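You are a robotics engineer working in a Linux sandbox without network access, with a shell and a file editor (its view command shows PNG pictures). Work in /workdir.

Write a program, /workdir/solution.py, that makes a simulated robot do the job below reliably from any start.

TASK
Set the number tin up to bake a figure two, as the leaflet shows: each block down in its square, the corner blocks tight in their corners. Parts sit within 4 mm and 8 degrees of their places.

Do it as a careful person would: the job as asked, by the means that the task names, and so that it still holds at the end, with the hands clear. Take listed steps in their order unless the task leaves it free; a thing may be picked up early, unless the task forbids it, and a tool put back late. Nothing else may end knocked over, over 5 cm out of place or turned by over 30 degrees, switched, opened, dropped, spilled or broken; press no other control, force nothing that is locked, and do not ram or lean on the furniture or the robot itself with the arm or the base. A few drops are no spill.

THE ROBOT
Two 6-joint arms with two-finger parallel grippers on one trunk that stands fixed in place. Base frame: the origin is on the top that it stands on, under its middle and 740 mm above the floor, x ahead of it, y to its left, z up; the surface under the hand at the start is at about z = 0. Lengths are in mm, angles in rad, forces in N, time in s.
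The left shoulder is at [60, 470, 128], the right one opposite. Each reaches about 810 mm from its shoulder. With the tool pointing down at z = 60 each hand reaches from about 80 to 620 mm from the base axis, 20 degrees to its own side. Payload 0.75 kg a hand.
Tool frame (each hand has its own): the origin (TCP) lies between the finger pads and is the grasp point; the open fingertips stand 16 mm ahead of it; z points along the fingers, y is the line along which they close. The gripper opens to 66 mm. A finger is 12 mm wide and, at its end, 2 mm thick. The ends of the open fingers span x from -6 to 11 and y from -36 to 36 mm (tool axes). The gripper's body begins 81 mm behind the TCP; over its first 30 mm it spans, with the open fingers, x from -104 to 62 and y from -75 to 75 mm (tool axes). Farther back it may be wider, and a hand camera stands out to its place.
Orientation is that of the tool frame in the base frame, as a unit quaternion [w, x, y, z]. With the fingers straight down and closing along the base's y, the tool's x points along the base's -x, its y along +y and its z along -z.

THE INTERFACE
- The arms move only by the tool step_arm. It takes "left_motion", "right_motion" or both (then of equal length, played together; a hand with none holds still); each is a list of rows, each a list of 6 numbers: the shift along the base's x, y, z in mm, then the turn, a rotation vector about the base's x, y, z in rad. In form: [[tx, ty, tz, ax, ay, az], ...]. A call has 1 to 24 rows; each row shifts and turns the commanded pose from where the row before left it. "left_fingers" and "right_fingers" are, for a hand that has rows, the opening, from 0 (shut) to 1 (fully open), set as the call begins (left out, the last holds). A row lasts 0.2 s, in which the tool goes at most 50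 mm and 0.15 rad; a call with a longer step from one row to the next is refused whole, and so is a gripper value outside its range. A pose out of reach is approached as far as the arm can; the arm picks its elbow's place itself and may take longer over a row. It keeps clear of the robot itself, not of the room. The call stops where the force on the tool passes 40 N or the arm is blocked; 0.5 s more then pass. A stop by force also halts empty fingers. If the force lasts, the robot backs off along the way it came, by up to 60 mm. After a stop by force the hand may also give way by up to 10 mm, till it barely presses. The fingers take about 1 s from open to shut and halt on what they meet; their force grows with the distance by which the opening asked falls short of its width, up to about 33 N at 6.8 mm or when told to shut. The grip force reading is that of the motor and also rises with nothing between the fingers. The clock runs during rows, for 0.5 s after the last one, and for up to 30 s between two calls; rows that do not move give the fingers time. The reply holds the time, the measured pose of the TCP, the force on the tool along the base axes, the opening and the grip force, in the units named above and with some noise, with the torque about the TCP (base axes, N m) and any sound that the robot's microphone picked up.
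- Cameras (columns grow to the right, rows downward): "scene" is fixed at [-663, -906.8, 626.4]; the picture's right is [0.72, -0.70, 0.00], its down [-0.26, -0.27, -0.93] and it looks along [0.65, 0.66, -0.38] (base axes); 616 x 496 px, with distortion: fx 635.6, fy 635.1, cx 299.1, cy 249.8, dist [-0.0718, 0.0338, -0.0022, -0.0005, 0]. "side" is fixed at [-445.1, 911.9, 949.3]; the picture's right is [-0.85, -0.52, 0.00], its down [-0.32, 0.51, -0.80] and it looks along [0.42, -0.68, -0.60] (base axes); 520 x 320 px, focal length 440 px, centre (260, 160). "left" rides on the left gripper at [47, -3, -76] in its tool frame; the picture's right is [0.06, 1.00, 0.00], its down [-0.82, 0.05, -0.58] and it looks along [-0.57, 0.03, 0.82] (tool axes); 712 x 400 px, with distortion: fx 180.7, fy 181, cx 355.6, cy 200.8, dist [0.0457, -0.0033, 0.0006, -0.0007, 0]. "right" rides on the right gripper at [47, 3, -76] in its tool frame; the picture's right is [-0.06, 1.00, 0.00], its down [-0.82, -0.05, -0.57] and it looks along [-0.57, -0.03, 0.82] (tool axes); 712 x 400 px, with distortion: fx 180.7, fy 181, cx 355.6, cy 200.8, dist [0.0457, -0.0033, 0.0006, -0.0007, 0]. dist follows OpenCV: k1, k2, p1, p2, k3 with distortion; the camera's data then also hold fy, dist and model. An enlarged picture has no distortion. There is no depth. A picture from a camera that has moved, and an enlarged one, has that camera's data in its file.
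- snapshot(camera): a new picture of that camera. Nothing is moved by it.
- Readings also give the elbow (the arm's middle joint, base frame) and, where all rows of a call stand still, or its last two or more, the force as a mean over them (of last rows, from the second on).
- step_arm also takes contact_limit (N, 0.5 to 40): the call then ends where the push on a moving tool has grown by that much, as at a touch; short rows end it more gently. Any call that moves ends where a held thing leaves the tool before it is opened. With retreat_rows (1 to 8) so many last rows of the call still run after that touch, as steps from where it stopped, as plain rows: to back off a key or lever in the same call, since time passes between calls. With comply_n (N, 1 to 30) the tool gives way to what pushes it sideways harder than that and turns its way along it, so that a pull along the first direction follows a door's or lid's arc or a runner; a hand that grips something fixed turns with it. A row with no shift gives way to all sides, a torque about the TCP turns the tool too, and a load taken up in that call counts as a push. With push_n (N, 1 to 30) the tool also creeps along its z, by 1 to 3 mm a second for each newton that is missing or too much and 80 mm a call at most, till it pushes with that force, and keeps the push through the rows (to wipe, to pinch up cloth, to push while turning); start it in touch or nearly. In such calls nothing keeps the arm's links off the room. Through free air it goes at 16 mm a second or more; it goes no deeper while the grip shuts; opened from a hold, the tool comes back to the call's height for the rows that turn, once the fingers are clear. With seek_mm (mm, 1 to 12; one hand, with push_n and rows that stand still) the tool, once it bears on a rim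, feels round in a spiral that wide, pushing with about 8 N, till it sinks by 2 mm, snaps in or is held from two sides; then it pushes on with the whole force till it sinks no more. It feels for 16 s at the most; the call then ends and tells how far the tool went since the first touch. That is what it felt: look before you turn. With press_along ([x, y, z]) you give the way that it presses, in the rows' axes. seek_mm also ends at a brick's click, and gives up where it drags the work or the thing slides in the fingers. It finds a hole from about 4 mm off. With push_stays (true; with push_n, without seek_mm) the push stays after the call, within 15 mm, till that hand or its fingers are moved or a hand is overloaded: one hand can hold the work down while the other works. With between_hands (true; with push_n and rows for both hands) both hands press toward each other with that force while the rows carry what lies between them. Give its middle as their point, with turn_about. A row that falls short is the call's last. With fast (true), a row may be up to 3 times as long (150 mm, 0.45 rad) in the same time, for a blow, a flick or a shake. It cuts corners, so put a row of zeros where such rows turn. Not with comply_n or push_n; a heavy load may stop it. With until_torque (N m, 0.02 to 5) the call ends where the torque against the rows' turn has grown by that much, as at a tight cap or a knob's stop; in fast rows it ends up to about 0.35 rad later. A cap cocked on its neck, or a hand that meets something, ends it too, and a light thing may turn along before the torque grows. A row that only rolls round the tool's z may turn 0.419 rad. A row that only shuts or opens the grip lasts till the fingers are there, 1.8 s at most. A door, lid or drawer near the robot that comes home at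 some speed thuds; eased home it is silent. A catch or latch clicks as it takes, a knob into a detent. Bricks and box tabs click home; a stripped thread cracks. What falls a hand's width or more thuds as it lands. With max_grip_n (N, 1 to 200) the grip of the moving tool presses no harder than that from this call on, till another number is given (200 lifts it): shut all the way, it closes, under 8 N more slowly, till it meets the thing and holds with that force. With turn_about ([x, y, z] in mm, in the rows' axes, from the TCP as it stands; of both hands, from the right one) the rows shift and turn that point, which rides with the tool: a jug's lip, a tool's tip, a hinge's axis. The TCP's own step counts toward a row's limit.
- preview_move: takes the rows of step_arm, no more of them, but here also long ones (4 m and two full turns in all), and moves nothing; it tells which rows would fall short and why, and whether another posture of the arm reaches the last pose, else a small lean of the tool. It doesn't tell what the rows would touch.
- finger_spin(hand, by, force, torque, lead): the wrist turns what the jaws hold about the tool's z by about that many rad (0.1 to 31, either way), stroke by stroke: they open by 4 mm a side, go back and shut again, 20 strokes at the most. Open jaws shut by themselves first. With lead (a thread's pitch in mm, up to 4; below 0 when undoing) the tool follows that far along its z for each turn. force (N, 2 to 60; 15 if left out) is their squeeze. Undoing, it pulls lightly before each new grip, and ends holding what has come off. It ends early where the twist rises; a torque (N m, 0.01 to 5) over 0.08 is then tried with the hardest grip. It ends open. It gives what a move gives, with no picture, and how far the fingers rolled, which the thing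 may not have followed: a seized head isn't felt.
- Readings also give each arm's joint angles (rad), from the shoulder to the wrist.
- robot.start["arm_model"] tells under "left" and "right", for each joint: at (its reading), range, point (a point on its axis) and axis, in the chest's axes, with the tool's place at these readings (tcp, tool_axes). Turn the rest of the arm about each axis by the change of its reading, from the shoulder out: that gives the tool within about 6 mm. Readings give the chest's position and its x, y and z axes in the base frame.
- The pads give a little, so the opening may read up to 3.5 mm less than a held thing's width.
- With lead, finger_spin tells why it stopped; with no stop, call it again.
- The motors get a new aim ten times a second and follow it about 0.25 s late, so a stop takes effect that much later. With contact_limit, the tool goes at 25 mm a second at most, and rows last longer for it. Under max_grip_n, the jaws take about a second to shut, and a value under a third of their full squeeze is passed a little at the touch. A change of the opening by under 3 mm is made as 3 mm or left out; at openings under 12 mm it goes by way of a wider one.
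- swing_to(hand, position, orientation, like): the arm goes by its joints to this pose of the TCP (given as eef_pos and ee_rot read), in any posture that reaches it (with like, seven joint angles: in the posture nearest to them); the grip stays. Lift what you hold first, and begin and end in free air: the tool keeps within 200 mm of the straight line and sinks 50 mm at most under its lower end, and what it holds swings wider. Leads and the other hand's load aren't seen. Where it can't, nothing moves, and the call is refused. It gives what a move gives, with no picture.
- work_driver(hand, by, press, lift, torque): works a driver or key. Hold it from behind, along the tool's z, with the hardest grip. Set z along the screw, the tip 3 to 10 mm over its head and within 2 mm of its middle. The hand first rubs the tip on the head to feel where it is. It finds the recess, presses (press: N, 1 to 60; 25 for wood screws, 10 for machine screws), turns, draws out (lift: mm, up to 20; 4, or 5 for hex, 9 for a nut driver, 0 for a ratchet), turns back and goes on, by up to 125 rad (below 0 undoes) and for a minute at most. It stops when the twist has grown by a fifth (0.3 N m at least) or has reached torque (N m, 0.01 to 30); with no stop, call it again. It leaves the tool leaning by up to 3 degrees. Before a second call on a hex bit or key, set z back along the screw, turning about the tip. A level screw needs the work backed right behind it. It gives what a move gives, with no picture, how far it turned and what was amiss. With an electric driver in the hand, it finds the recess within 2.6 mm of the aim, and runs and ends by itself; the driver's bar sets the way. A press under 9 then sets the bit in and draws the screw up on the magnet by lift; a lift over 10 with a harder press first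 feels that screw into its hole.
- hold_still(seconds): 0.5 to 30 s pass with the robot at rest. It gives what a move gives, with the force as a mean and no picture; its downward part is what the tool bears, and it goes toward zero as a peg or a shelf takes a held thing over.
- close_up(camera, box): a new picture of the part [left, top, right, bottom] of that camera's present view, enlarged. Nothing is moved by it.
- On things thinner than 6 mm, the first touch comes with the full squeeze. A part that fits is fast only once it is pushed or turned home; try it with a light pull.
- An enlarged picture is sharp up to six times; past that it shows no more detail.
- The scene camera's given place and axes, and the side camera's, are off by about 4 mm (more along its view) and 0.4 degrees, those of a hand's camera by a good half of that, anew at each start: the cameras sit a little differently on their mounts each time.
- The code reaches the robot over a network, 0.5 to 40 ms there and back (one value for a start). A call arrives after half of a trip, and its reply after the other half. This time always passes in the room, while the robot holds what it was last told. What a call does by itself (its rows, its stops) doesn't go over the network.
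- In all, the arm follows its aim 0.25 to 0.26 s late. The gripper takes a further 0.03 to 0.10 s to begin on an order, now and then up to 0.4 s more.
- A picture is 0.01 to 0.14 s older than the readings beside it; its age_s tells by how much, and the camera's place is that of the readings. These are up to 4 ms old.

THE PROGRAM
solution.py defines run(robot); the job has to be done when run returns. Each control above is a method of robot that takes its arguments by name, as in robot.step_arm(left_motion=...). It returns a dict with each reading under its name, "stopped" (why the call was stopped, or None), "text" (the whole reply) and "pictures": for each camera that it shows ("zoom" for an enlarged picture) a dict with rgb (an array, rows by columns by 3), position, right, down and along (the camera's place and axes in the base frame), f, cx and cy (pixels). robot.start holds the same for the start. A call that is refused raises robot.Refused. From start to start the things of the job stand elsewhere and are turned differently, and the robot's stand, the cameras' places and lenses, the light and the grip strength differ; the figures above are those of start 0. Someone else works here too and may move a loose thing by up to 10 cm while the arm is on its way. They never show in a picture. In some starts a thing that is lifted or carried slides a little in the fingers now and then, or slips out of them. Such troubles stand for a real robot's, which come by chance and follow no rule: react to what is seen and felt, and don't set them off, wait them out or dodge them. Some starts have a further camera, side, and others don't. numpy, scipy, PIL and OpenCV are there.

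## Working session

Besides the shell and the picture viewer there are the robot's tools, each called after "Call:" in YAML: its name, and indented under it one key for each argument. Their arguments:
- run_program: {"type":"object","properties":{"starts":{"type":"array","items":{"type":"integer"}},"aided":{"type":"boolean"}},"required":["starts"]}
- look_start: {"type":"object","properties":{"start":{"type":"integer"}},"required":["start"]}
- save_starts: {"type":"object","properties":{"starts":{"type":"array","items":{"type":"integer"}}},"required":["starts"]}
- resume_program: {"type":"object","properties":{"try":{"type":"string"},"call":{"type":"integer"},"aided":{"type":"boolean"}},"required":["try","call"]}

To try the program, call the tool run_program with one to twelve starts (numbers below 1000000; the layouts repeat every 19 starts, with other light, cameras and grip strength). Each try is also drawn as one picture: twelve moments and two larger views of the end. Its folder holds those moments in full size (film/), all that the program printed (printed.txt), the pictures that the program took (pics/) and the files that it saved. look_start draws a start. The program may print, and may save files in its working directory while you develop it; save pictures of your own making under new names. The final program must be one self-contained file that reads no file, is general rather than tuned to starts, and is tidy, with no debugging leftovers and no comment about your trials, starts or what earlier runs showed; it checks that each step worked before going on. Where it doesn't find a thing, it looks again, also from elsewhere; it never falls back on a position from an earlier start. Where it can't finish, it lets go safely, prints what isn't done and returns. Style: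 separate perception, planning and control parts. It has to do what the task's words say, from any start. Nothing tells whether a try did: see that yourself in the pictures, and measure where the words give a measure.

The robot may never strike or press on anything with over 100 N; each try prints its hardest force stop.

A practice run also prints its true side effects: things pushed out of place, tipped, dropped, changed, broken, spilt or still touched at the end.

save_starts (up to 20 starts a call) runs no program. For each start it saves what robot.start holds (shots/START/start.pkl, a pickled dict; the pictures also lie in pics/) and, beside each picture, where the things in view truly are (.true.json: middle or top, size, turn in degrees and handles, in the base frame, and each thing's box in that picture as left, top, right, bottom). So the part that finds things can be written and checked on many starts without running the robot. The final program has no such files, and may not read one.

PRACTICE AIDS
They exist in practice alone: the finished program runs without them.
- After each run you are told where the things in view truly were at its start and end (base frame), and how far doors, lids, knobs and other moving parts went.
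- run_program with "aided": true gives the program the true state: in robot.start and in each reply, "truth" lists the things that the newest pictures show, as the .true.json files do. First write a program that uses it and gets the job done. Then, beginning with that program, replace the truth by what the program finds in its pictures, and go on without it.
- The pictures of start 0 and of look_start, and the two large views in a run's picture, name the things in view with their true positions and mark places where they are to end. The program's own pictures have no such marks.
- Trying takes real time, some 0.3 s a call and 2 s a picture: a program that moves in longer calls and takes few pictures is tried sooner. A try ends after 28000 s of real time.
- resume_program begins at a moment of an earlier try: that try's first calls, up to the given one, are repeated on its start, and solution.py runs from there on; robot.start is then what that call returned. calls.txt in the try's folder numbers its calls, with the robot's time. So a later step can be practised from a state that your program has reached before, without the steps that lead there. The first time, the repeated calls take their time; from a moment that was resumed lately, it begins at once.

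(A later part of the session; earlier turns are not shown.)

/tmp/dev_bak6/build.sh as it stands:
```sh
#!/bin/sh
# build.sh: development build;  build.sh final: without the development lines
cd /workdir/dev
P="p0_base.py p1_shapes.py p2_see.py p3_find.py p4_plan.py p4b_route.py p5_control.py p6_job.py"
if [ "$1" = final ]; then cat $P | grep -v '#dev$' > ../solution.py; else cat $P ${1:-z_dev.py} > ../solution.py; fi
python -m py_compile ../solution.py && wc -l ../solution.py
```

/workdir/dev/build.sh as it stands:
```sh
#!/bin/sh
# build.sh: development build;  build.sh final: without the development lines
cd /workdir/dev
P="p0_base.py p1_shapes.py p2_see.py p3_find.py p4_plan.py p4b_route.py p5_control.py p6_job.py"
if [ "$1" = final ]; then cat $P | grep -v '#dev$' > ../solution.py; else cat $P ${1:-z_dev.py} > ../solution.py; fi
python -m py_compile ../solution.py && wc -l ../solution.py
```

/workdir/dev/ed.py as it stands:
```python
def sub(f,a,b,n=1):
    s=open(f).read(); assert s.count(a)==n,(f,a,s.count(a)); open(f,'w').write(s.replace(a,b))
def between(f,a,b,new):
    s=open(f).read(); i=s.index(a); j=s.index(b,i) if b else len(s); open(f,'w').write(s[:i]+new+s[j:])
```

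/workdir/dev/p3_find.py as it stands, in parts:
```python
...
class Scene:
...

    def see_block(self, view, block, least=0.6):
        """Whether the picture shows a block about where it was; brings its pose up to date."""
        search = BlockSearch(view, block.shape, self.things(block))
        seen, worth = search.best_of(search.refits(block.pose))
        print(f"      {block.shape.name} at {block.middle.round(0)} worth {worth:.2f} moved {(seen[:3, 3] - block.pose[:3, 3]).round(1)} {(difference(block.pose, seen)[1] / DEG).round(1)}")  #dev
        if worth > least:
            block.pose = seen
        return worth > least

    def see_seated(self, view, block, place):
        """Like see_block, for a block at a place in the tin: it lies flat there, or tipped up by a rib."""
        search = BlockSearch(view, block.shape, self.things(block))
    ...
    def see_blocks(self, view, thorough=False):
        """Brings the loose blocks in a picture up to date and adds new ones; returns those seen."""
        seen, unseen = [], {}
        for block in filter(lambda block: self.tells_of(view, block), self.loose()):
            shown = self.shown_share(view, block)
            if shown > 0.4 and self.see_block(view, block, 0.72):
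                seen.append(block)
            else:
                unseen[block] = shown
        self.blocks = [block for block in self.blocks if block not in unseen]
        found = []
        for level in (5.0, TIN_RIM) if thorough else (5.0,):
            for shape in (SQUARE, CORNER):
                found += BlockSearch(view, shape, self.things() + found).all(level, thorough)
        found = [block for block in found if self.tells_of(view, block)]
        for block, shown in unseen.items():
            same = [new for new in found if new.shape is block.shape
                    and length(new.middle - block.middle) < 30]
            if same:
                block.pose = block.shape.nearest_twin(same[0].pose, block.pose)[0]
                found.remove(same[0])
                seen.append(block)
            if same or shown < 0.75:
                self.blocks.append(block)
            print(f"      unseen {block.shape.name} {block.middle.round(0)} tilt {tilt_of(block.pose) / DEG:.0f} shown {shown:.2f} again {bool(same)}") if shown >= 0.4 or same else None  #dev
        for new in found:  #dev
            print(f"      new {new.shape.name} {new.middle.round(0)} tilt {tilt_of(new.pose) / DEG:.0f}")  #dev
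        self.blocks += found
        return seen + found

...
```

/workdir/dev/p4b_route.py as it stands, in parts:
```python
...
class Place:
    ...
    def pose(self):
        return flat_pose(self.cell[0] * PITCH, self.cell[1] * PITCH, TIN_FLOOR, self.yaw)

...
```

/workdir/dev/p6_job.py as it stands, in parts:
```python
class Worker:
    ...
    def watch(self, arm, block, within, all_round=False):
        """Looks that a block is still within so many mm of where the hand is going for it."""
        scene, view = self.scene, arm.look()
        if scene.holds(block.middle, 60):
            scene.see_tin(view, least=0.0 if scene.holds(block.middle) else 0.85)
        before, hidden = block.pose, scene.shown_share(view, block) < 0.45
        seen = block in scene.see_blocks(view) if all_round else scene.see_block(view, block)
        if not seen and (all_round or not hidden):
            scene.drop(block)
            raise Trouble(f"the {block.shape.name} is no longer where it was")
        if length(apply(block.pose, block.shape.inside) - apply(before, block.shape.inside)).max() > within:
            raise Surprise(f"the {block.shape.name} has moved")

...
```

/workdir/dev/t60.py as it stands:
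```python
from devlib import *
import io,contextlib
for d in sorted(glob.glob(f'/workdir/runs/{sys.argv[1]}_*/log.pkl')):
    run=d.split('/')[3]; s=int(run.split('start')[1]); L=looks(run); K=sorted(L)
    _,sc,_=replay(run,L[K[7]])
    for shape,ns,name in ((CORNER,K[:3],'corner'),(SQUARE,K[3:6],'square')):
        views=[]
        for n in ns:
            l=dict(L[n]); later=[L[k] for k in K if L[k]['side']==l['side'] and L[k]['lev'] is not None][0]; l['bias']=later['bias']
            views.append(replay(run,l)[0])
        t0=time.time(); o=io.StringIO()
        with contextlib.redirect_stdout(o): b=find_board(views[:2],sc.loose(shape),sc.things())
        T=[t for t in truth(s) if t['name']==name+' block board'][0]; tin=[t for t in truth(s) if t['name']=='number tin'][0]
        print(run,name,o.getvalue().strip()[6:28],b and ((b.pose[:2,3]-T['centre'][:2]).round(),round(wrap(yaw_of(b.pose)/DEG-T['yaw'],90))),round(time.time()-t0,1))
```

View /tmp/v.png

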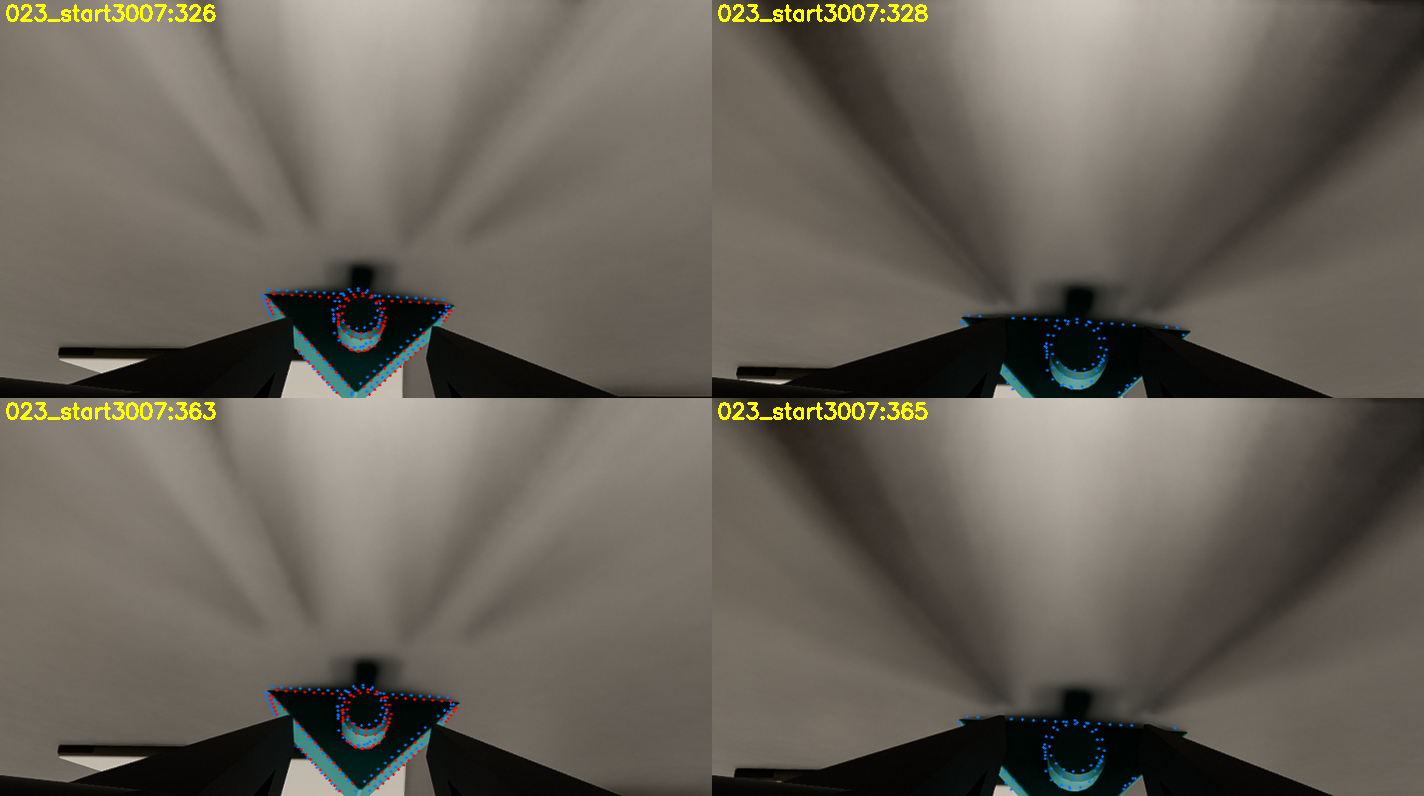

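```bash
cd /workdir/dev; cat > e64.py <<'E'
from ed import *
sub('p3_find.py','''    def see_block(self, view, block, least=0.6):
        """Whether the picture shows a block about where it was; brings its pose up to date."""''','''    def see_block(self, view, block, least=0.6):
        """How well the picture shows a block about where it was; if well enough, updates its pose."""''')
sub('p3_find.py','''            block.pose = seen
        return worth > least

    def see_seated(self, view, block, place):
        """Like see_block, for a block at a place in the tin: it lies flat there, or tipped up by a rib."""''','''            block.pose = seen
        return worth

    def see_seated(self, view, block, place):
        """Whether the picture shows a block at a place in the tin, flat or tipped up by a rib."""''')
sub('p3_find.py','self.see_block(view, block, 0.72):','self.see_block(view, block, 0.72) > 0.72:')
sub('p6_job.py','''        seen = block in scene.see_blocks(view) if all_round else scene.see_block(view, block)
        if not seen and (all_round or not hidden):
''','''        if not (block in scene.see_blocks(view) if all_round else scene.see_block(view, block) > 0.4 or hidden):
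''')
E
python e64.py; grep -n "see_block(" p*.py; ./build.sh; sed -i 's/views\[:2\]/views/' t60.py; python t60.py 019 | awk '{print $1,$2,$4,$6,$8,$9,$10,$11,$12,$13}' | head -30
```

```text
p3_find.py:268:    def see_block(self, view, block, least=0.6):
p3_find.py:302:            if shown > 0.4 and self.see_block(view, block, 0.72) > 0.72:
p6_job.py:64:        if not (block in scene.see_blocks(view) if all_round else scene.see_block(view, block) > 0.4 or hidden):
p6_job.py:239:        self.scene.see_block(arm.look(), block)
2314 ../solution.py
019_start1001 corner 75 0.90 (array([ 4., -1.]), 1) 1.7 
019_start1001 square 64 0.98 (array([-3., 0.]), -2) 1.6  
019_start1002 corner 111 0.91 1.]), 2) 1.6   
019_start1002 square 59 0.98 (array([-1., 7.]), 1) 1.5  
019_start1003 corner 82 0.89 (array([-4., -2.]), 0) 1.5  
019_start1003 square 55 0.92 (array([-1., 0.]), 2) 1.6  
019_start1004 corner 88 0.94 (array([-6., 2.]), 0) 1.7  
019_start1004 square 70 0.87 (array([ 6., -4.]), 2) 1.7 
019_start1005 corner 90 0.94 (array([-8., -8.]), 1) 1.5  
019_start1005 square 72 0.96 (array([ 5., -1.]), 1) 1.8 
019_start1006 corner 74 0.95 (array([-6., 7.]), 4) 1.7  
019_start1006 square 85 0.93 (array([-6., -0.]), 0) 1.6  
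019_start1007 corner 78 0.87 (array([-4., -8.]), 0) 1.7  
019_start1007 square 89 0.95 (array([6., 7.]), 4) 1.7  
019_start1008 corner 90 0.92 (array([ 2., -1.]), 0) 1.6 
019_start1008 square 90 0.90 (array([4., 1.]), 3) 1.5  
019_start1009 corner 103 0.95 6., -2.]), -1) 1.5  
019_start1009 square 67 0.86 (array([ 8., -0.]), 1) 1.5 
019_start1012 corner 94 0.94 (array([-0., -4.]), -2) 1.6  
019_start1012 square 55 0.94 (array([-2., 7.]), -1) 1.6  
019_start1013 corner 59 0.95 (array([-3., 4.]), 0) 1.6  
019_start1013 square 57 0.88 (array([2., 7.]), -2) 1.6  
019_start123 corner 97 0.86 (array([-2., 1.]), -2) 1.5  
019_start123 square 83 0.97 (array([-12., 0.]), -2) 1.4  
```

Call:
run_program:
  starts: [4009,4010,4011,4012,4014,4015,4018,4021,4023,4025,4026,4027]
  aided: true

```text
start 4009: the program ran to its end; ended at 1723 s after 890 calls; force stops 0; side effects: none; picture: runs/024_start4009/film.png
truly, at the start (base frame, mm): number tin middle [273.0, 36.0, 25.0], turned -88.0 degrees; square tin block middle [285.0, 339.0, 41.0], turned -168.0 degrees; square tin block middle [167.0, 225.0, 37.0], turned 2.0 degrees; square tin block middle [369.0, 359.0, 41.0], turned 12.0 degrees; square tin block middle [261.0, 237.0, 41.0], turned 22.0 degrees; corner tin block middle [296.0, -211.0, 41.0], turned 158.0 degrees; corner tin block middle [23.0, -262.0, 33.0], turned -135.0 degrees; corner tin block middle [360.0, -81.0, 4.0], turned 12.0 degrees; corner tin block middle [400.0, -296.0, 41.0], turned -25.0 degrees; corner block board middle [336.0, -215.0, 4.0], turned -91.0 degrees; square block board middle [282.0, 263.0, 4.0], turned -88.0 degrees; number tin leaflet middle [550.0, 4.0, 133.0], turned -90.0 degrees
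truly, at the end (base frame, mm): number tin middle [243.0, 158.0, 30.0], turned -105.0 degrees; square tin block middle [180.0, 120.0, 38.0], turned 166.0 degrees; square tin block middle [192.0, 170.0, 41.0], turned 75.0 degrees; square tin block middle [293.0, 144.0, 41.0], turned -104.0 degrees; square tin block middle [306.0, 195.0, 44.0], turned 164.0 degrees; corner tin block middle [329.0, 81.0, 38.0], turned 76.0 degrees; corner tin block middle [247.0, 201.0, 40.0], turned -13.0 degrees; corner tin block middle [151.0, -191.0, 0.0], turned -10.0 degrees; corner tin block middle [357.0, 182.0, 44.0], turned 165.0 degrees; square block board middle [288.0, 332.0, 4.0], turned -94.0 degrees; corner block board middle [336.0, -215.0, 4.0], turned -91.0 degrees
Trying again: the square is no longer where it was.
Trying again: a move was stopped: stopped in row 1 (left hand): the held thing left the tool; the commanded pose is now the measured one.
Trying again: no square block is to be found.
Trying again: a move was stopped: stopped in row 8 (left hand): the held thing left the tool; the commanded pose is now the measured one.
Trying again: the hand has no room at the corner.
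Trying again: the hand has no room at the corner.
Trying again: the corner is no longer where it was.
Trying again: the hand has no room at the corner.
Trying again: the corner is no longer where it was.
Trying again: a move was stopped: stopped in row 6 (right hand): the held thing left the tool; the commanded pose is now the measured one.
Trying again: the corner is no longer where it was.
Trying again: no hand can take or push the corner.
Trying again: no hand can take or push the corner.
Trying again: the corner is no longer where it was.
Trying again: the corner is no longer where it was.
Trying again: the corner is no longer where it was.
Not done: middle left corner, middle right corner
calls 890 looks 302 real s 3084

start 4010: the program ran to its end; ended at 483 s after 338 calls; force stops 0; side effects: none; picture: runs/024_start4010/film.png
truly, at the start (base frame, mm): number tin middle [281.0, 73.0, 25.0], turned 84.0 degrees; square tin block middle [217.0, 396.0, 39.0], turned 40.0 degrees; square tin block middle [282.0, 257.0, 41.0], turned -97.0 degrees; square tin block middle [321.0, 362.0, 41.0], turned 103.0 degrees; square tin block middle [355.0, 281.0, 41.0], turned 6.0 degrees; corner tin block middle [224.0, -106.0, 38.0], turned -146.0 degrees; corner tin block middle [133.0, -275.0, 33.0], turned 163.0 degrees; corner tin block middle [430.0, -145.0, 41.0], turned 82.0 degrees; corner tin block middle [429.0, -296.0, 25.0], turned -19.0 degrees; corner block board middle [350.0, -153.0, 4.0], turned -81.0 degrees; square block board middle [330.0, 305.0, 4.0], turned -90.0 degrees; number tin leaflet middle [599.0, 129.0, 133.0], turned -92.0 degrees
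truly, at the end (base frame, mm): number tin middle [281.0, 73.0, 25.0], turned 84.0 degrees; square tin block middle [230.0, 78.0, 37.0], turned 84.0 degrees; square tin block middle [333.0, 67.0, 37.0], turned -97.0 degrees; square tin block middle [224.0, 26.0, 37.0], turned 83.0 degrees; square tin block middle [339.0, 120.0, 37.0], turned -6.0 degrees; corner tin block middle [390.0, 114.0, 37.0], turned 173.0 degrees; corner tin block middle [288.0, 124.0, 37.0], turned 174.0 degrees; corner tin block middle [380.0, 10.0, 37.0], turned 84.0 degrees; corner tin block middle [275.0, 20.0, 37.0], turned -6.0 degrees; square block board middle [330.0, 305.0, 4.0], turned -90.0 degrees; corner block board middle [350.0, -153.0, 4.0], turned -81.0 degrees
calls 338 looks 119 real s 935

start 4011: the program ran to its end; ended at 892 s after 504 calls; force stops 0; side effects: none; picture: runs/024_start4011/film.png
truly, at the start (base frame, mm): number tin middle [257.0, 63.0, 25.0], turned -93.0 degrees; square tin block middle [229.0, 398.0, 41.0], turned -126.0 degrees; square tin block middle [196.0, 241.0, 41.0], turned -69.0 degrees; square tin block middle [339.0, 414.0, 41.0], turned 115.0 degrees; square tin block middle [313.0, 225.0, 41.0], turned 71.0 degrees; corner tin block middle [287.0, -116.0, 41.0], turned 51.0 degrees; corner tin block middle [212.0, -243.0, 41.0], turned 172.0 degrees; corner tin block middle [412.0, -105.0, 0.0], turned -72.0 degrees; corner tin block middle [351.0, -267.0, 41.0], turned -111.0 degrees; corner block board middle [274.0, -169.0, 4.0], turned -85.0 degrees; number tin leaflet middle [557.0, 86.0, 133.0], turned -90.0 degrees; square block board middle [282.0, 321.0, 4.0], turned -88.0 degrees
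truly, at the end (base frame, mm): number tin middle [257.0, 63.0, 25.0], turned -93.0 degrees; square tin block middle [205.0, 65.0, 37.0], turned 177.0 degrees; square tin block middle [203.0, 13.0, 37.0], turned -93.0 degrees; square tin block middle [312.0, 113.0, 37.0], turned -92.0 degrees; square tin block middle [309.0, 61.0, 37.0], turned 87.0 degrees; corner tin block middle [260.0, 116.0, 37.0], turned 177.0 degrees; corner tin block middle [362.0, 110.0, 37.0], turned 176.0 degrees; corner tin block middle [254.0, 10.0, 37.0], turned -3.0 degrees; corner tin block middle [359.0, 7.0, 37.0], turned 87.0 degrees; square block board middle [282.0, 321.0, 4.0], turned -88.0 degrees; corner block board middle [274.0, -169.0, 4.0], turned -85.0 degrees
Trying again: the corner is no longer where it was.
Trying again: no square block is to be found.
Trying again: no square block is to be found.
calls 504 looks 181 real s 1530

start 4012: the program ran to its end; ended at 486 s after 322 calls; force stops 0; side effects: none; picture: runs/024_start4012/film.png
truly, at the start (base frame, mm): number tin middle [325.0, 75.0, 25.0], turned -90.0 degrees; square tin block middle [235.0, 390.0, 41.0], turned 7.0 degrees; square tin block middle [280.0, 207.0, 41.0], turned -180.0 degrees; square tin block middle [333.0, 327.0, 41.0], turned 91.0 degrees; square tin block middle [438.0, 326.0, 40.0], turned 52.0 degrees; corner tin block middle [282.0, -107.0, 41.0], turned -90.0 degrees; corner tin block middle [238.0, -295.0, 33.0], turned -48.0 degrees; corner tin block middle [378.0, -107.0, 41.0], turned 95.0 degrees; corner tin block middle [378.0, -203.0, 41.0], turned -175.0 degrees; corner block board middle [330.0, -155.0, 4.0], turned -90.0 degrees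; square block board middle [330.0, 305.0, 4.0], turned -90.0 degrees; number tin leaflet middle [598.0, 71.0, 133.0], turned -92.0 degrees
truly, at the end (base frame, mm): number tin middle [325.0, 75.0, 25.0], turned -90.0 degrees; square tin block middle [272.0, 74.0, 37.0], turned 0.0 degrees; square tin block middle [376.0, 127.0, 37.0], turned 0.0 degrees; square tin block middle [376.0, 76.0, 37.0], turned -90.0 degrees; square tin block middle [273.0, 22.0, 37.0], turned -90.0 degrees; corner tin block middle [428.0, 127.0, 37.0], turned -179.0 degrees; corner tin block middle [429.0, 23.0, 37.0], turned 90.0 degrees; corner tin block middle [325.0, 126.0, 37.0], turned 179.0 degrees; corner tin block middle [324.0, 22.0, 37.0], turned 0.0 degrees; square block board middle [330.0, 305.0, 4.0], turned -90.0 degrees; corner block board middle [330.0, -155.0, 4.0], turned -90.0 degrees
calls 322 looks 116 real s 985

start 4014: the program ran to its end; ended at 684 s after 438 calls; force stops 0; side effects: none; picture: runs/024_start4014/film.png
truly, at the start (base frame, mm): number tin middle [273.0, 38.0, 25.0], turned 88.0 degrees; square tin block middle [269.0, 345.0, 41.0], turned 44.0 degrees; square tin block middle [177.0, 184.0, 41.0], turned 61.0 degrees; square tin block middle [396.0, 277.0, 38.0], turned -85.0 degrees; square tin block middle [387.0, 185.0, 39.0], turned -158.0 degrees; corner tin block middle [282.0, -96.0, 41.0], turned -21.0 degrees; corner tin block middle [153.0, -329.0, 0.0], turned 119.0 degrees; corner tin block middle [423.0, -152.0, 27.0], turned 159.0 degrees; corner tin block middle [351.0, -215.0, 41.0], turned 20.0 degrees; corner block board middle [279.0, -199.0, 4.0], turned -88.0 degrees; number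 tin leaflet middle [539.0, 16.0, 133.0], turned -86.0 degrees; square block board middle [279.0, 252.0, 4.0], turned -92.0 degrees
truly, at the end (base frame, mm): number tin middle [273.0, 38.0, 25.0], turned 88.0 degrees; square tin block middle [327.0, 89.0, 37.0], turned -2.0 degrees; square tin block middle [326.0, 36.0, 37.0], turned -92.0 degrees; square tin block middle [219.0, -12.0, 37.0], turned 178.0 degrees; square tin block middle [221.0, 40.0, 37.0], turned 88.0 degrees; corner tin block middle [379.0, 87.0, 37.0], turned 178.0 degrees; corner tin block middle [271.0, -14.0, 37.0], turned -1.0 degrees; corner tin block middle [276.0, 91.0, 37.0], turned 178.0 degrees; corner tin block middle [376.0, -18.0, 37.0], turned 88.0 degrees; square block board middle [279.0, 252.0, 4.0], turned -92.0 degrees; corner block board middle [279.0, -199.0, 4.0], turned -88.0 degrees
Trying again: the corner is no longer where it was.
Trying again: the corner has moved.
Trying again: the corner is no longer where it was.
calls 438 looks 146 real s 1324

start 4015: the program ran to its end; ended at 483 s after 318 calls; force stops 0; side effects: none; picture: runs/024_start4015/film.png
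truly, at the start (base frame, mm): number tin middle [201.0, -17.0, 25.0], turned -88.0 degrees; square tin block middle [199.0, 315.0, 41.0], turned 4.0 degrees; square tin block middle [138.0, 154.0, 41.0], turned -61.0 degrees; square tin block middle [304.0, 235.0, 41.0], turned 39.0 degrees; square tin block middle [266.0, 137.0, 41.0], turned -106.0 degrees; corner tin block middle [182.0, -207.0, 41.0], turned -90.0 degrees; corner tin block middle [203.0, -398.0, 25.0], turned 19.0 degrees; corner tin block middle [275.0, -181.0, 41.0], turned -39.0 degrees; corner tin block middle [351.0, -330.0, 37.0], turned 0.0 degrees; number tin leaflet middle [476.0, -39.0, 133.0], turned -96.0 degrees; square block board middle [236.0, 218.0, 4.0], turned -92.0 degrees; corner block board middle [230.0, -255.0, 4.0], turned -90.0 degrees
truly, at the end (base frame, mm): number tin middle [201.0, -17.0, 25.0], turned -88.0 degrees; square tin block middle [148.0, -20.0, 37.0], turned 2.0 degrees; square tin block middle [251.0, 37.0, 37.0], turned 93.0 degrees; square tin block middle [151.0, -71.0, 37.0], turned 92.0 degrees; square tin block middle [252.0, -16.0, 37.0], turned 92.0 degrees; corner tin block middle [307.0, -65.0, 37.0], turned 92.0 degrees; corner tin block middle [202.0, -69.0, 37.0], turned 3.0 degrees; corner tin block middle [303.0, 40.0, 37.0], turned -178.0 degrees; corner tin block middle [199.0, 36.0, 37.0], turned -177.0 degrees; corner block board middle [230.0, -255.0, 4.0], turned -90.0 degrees; square block board middle [236.0, 218.0, 4.0], turned -92.0 degrees
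Trying again: a move was stopped: stopped in row 8 (left hand): the held thing left the tool; the commanded pose is now the measured one.
Trying again: the corner has moved.
calls 318 looks 114 real s 940

start 4018: the program ran to its end; ended at 504 s after 348 calls; force stops 0; side effects: none; picture: runs/024_start4018/film.png
truly, at the start (base frame, mm): number tin middle [306.0, 28.0, 25.0], turned -93.0 degrees; square tin block middle [300.0, 329.0, 41.0], turned -88.0 degrees; square tin block middle [257.0, 238.0, 41.0], turned -84.0 degrees; square tin block middle [423.0, 291.0, 41.0], turned 77.0 degrees; square tin block middle [371.0, 217.0, 41.0], turned -94.0 degrees; corner tin block middle [201.0, -91.0, 25.0], turned -118.0 degrees; corner tin block middle [232.0, -328.0, 33.0], turned -66.0 degrees; corner tin block middle [317.0, -209.0, 41.0], turned -102.0 degrees; corner tin block middle [402.0, -289.0, 41.0], turned -16.0 degrees; corner block board middle [324.0, -207.0, 4.0], turned -110.0 degrees; square block board middle [326.0, 268.0, 4.0], turned -94.0 degrees; number tin leaflet middle [576.0, -22.0, 133.0], turned -89.0 degrees
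truly, at the end (base frame, mm): number tin middle [306.0, 28.0, 25.0], turned -93.0 degrees; square tin block middle [360.0, 78.0, 37.0], turned -3.0 degrees; square tin block middle [359.0, 25.0, 37.0], turned -92.0 degrees; square tin block middle [252.0, -21.0, 37.0], turned 88.0 degrees; square tin block middle [255.0, 31.0, 37.0], turned -92.0 degrees; corner tin block middle [303.0, -24.0, 37.0], turned -3.0 degrees; corner tin block middle [309.0, 81.0, 37.0], turned 177.0 degrees; corner tin block middle [407.0, -27.0, 37.0], turned 86.0 degrees; corner tin block middle [413.0, 76.0, 37.0], turned 177.0 degrees; square block board middle [326.0, 268.0, 4.0], turned -94.0 degrees; corner block board middle [324.0, -207.0, 4.0], turned -110.0 degrees
Trying again: a move was stopped: stopped in row 6 (left hand): the held thing left the tool; the commanded pose is now the measured one.
Trying again: the square is no longer where it was.
calls 348 looks 120 real s 993

start 4021: the program ran to its end; ended at 374 s after 260 calls; force stops 0; side effects: none; picture: runs/024_start4021/film.png
truly, at the start (base frame, mm): number tin middle [268.0, 9.0, 25.0], turned -90.0 degrees; square tin block middle [219.0, 355.0, 41.0], turned 69.0 degrees; square tin block middle [195.0, 255.0, 41.0], turned 14.0 degrees; square tin block middle [300.0, 314.0, 41.0], turned 145.0 degrees; square tin block middle [317.0, 157.0, 41.0], turned 34.0 degrees; corner tin block middle [183.0, -158.0, 41.0], turned 177.0 degrees; corner tin block middle [188.0, -334.0, 33.0], turned 78.0 degrees; corner tin block middle [384.0, -167.0, 41.0], turned -85.0 degrees; corner tin block middle [377.0, -307.0, 41.0], turned -85.0 degrees; corner block board middle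 [280.0, -205.0, 4.0], turned -90.0 degrees; number tin leaflet middle [525.0, 8.0, 133.0], turned -90.0 degrees; square block board middle [266.0, 254.0, 4.0], turned -103.0 degrees
truly, at the end (base frame, mm): number tin middle [268.0, 9.0, 25.0], turned -90.0 degrees; square tin block middle [216.0, 10.0, 37.0], turned 0.0 degrees; square tin block middle [320.0, 62.0, 37.0], turned -180.0 degrees; square tin block middle [215.0, -42.0, 37.0], turned 180.0 degrees; square tin block middle [320.0, 10.0, 37.0], turned 179.0 degrees; corner tin block middle [373.0, 62.0, 37.0], turned 180.0 degrees; corner tin block middle [267.0, -43.0, 37.0], turned 0.0 degrees; corner tin block middle [372.0, -44.0, 37.0], turned 90.0 degrees; corner tin block middle [269.0, 62.0, 37.0], turned -180.0 degrees; square block board middle [266.0, 254.0, 4.0], turned -103.0 degrees; corner block board middle [280.0, -205.0, 4.0], turned -90.0 degrees
calls 260 looks 99 real s 773

start 4023: the program ran to its end; ended at 587 s after 397 calls; force stops 0; side effects: none; picture: runs/024_start4023/film.png
truly, at the start (base frame, mm): number tin middle [301.0, 26.0, 25.0], turned -86.0 degrees; square tin block middle [307.0, 298.0, 41.0], turned -16.0 degrees; square tin block middle [241.0, 210.0, 41.0], turned -52.0 degrees; square tin block middle [439.0, 324.0, 38.0], turned 160.0 degrees; square tin block middle [433.0, 199.0, 39.0], turned 104.0 degrees; corner tin block middle [285.0, -192.0, 41.0], turned -13.0 degrees; corner tin block middle [198.0, -353.0, 0.0], turned 149.0 degrees; corner tin block middle [475.0, -138.0, 25.0], turned 138.0 degrees; corner tin block middle [378.0, -253.0, 41.0], turned -175.0 degrees; square block board middle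 [323.0, 247.0, 4.0], turned -90.0 degrees; corner block board middle [330.0, -205.0, 4.0], turned -90.0 degrees; number tin leaflet middle [592.0, 58.0, 133.0], turned -88.0 degrees
truly, at the end (base frame, mm): number tin middle [301.0, 26.0, 25.0], turned -86.0 degrees; square tin block middle [353.0, 29.0, 37.0], turned 4.0 degrees; square tin block middle [349.0, 82.0, 37.0], turned -176.0 degrees; square tin block middle [253.0, -30.0, 37.0], turned 93.0 degrees; square tin block middle [250.0, 22.0, 37.0], turned 95.0 degrees; corner tin block middle [409.0, -20.0, 37.0], turned 94.0 degrees; corner tin block middle [298.0, 78.0, 37.0], turned -176.0 degrees; corner tin block middle [306.0, -27.0, 37.0], turned 5.0 degrees; corner tin block middle [403.0, 85.0, 37.0], turned -176.0 degrees; square block board middle [323.0, 247.0, 4.0], turned -90.0 degrees; corner block board middle [330.0, -205.0, 4.0], turned -90.0 degrees
calls 397 looks 134 real s 1130

start 4025: the program ran to its end; ended at 408 s after 289 calls; force stops 0; side effects: none; picture: runs/024_start4025/film.png
truly, at the start (base frame, mm): number tin middle [317.0, 18.0, 25.0], turned -92.0 degrees; square tin block middle [280.0, 259.0, 41.0], turned -156.0 degrees; square tin block middle [260.0, 171.0, 40.0], turned 151.0 degrees; square tin block middle [400.0, 330.0, 41.0], turned 97.0 degrees; square tin block middle [392.0, 213.0, 41.0], turned -168.0 degrees; corner tin block middle [243.0, -137.0, 41.0], turned -139.0 degrees; corner tin block middle [198.0, -346.0, 33.0], turned -148.0 degrees; corner tin block middle [341.0, -146.0, 41.0], turned 99.0 degrees; corner tin block middle [383.0, -278.0, 41.0], turned 8.0 degrees; corner block board middle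 [297.0, -197.0, 4.0], turned -86.0 degrees; square block board middle [328.0, 292.0, 4.0], turned -68.0 degrees; number tin leaflet middle [582.0, 92.0, 133.0], turned -88.0 degrees
truly, at the end (base frame, mm): number tin middle [317.0, 18.0, 25.0], turned -92.0 degrees; square tin block middle [265.0, 21.0, 37.0], turned -92.0 degrees; square tin block middle [370.0, 16.0, 37.0], turned -92.0 degrees; square tin block middle [264.0, -32.0, 37.0], turned -93.0 degrees; square tin block middle [371.0, 69.0, 37.0], turned 178.0 degrees; corner tin block middle [424.0, 66.0, 37.0], turned 178.0 degrees; corner tin block middle [315.0, -34.0, 37.0], turned -2.0 degrees; corner tin block middle [420.0, -39.0, 37.0], turned 88.0 degrees; corner tin block middle [320.0, 71.0, 37.0], turned 178.0 degrees; square block board middle [328.0, 292.0, 4.0], turned -68.0 degrees; corner block board middle [297.0, -197.0, 4.0], turned -86.0 degrees
calls 289 looks 105 real s 824

start 4026: the program ran to its end; ended at 442 s after 306 calls; force stops 0; side effects: none; picture: runs/024_start4026/film.png
truly, at the start (base frame, mm): number tin middle [316.0, -25.0, 25.0], turned -84.0 degrees; square tin block middle [233.0, 317.0, 39.0], turned -175.0 degrees; square tin block middle [236.0, 148.0, 41.0], turned 178.0 degrees; square tin block middle [388.0, 320.0, 38.0], turned 123.0 degrees; square tin block middle [349.0, 204.0, 41.0], turned -115.0 degrees; corner tin block middle [253.0, -182.0, 37.0], turned -139.0 degrees; corner tin block middle [287.0, -384.0, 41.0], turned -100.0 degrees; corner tin block middle [335.0, -316.0, 41.0], turned -69.0 degrees; corner tin block middle [446.0, -351.0, 41.0], turned -58.0 degrees; corner block board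 middle [338.0, -273.0, 4.0], turned -73.0 degrees; square block board middle [330.0, 205.0, 4.0], turned -90.0 degrees; number tin leaflet middle [584.0, -53.0, 133.0], turned -92.0 degrees
truly, at the end (base frame, mm): number tin middle [316.0, -25.0, 25.0], turned -83.0 degrees; square tin block middle [367.0, -19.0, 37.0], turned 6.0 degrees; square tin block middle [270.0, -83.0, 37.0], turned -173.0 degrees; square tin block middle [361.0, 34.0, 37.0], turned -84.0 degrees; square tin block middle [265.0, -31.0, 37.0], turned -174.0 degrees; corner tin block middle [414.0, 39.0, 37.0], turned -175.0 degrees; corner tin block middle [311.0, 28.0, 37.0], turned -173.0 degrees; corner tin block middle [426.0, -65.0, 37.0], turned 97.0 degrees; corner tin block middle [321.0, -77.0, 37.0], turned 7.0 degrees; corner block board middle [338.0, -273.0, 4.0], turned -73.0 degrees; square block board middle [330.0, 205.0, 4.0], turned -90.0 degrees
calls 306 looks 111 real s 888

start 4027: the program ran to its end; ended at 389 s after 282 calls; force stops 0; side effects: none; picture: runs/024_start4027/film.png
truly, at the start (base frame, mm): number tin middle [325.0, -46.0, 25.0], turned -86.0 degrees; square tin block middle [290.0, 320.0, 38.0], turned -108.0 degrees; square tin block middle [269.0, 97.0, 40.0], turned -55.0 degrees; square tin block middle [379.0, 211.0, 41.0], turned 115.0 degrees; square tin block middle [376.0, 134.0, 41.0], turned -93.0 degrees; corner tin block middle [260.0, -229.0, 41.0], turned 99.0 degrees; corner tin block middle [219.0, -381.0, 33.0], turned -11.0 degrees; corner tin block middle [385.0, -226.0, 41.0], turned 106.0 degrees; corner tin block middle [442.0, -330.0, 41.0], turned -64.0 degrees; square block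 board middle [330.0, 205.0, 4.0], turned -90.0 degrees; number tin leaflet middle [594.0, -72.0, 133.0], turned -89.0 degrees; corner block board middle [347.0, -282.0, 4.0], turned -79.0 degrees
truly, at the end (base frame, mm): number tin middle [325.0, -46.0, 25.0], turned -86.0 degrees; square tin block middle [378.0, -41.0, 37.0], turned 94.0 degrees; square tin block middle [373.0, 10.0, 37.0], turned 4.0 degrees; square tin block middle [277.0, -102.0, 37.0], turned 4.0 degrees; square tin block middle [273.0, -51.0, 37.0], turned -175.0 degrees; corner tin block middle [433.0, -90.0, 37.0], turned 94.0 degrees; corner tin block middle [329.0, -99.0, 37.0], turned 5.0 degrees; corner tin block middle [426.0, 15.0, 37.0], turned -176.0 degrees; corner tin block middle [322.0, 7.0, 37.0], turned -176.0 degrees; corner block board middle [347.0, -282.0, 4.0], turned -79.0 degrees; square block board middle [330.0, 205.0, 4.0], turned -90.0 degrees
calls 282 looks 109 real s 801
```

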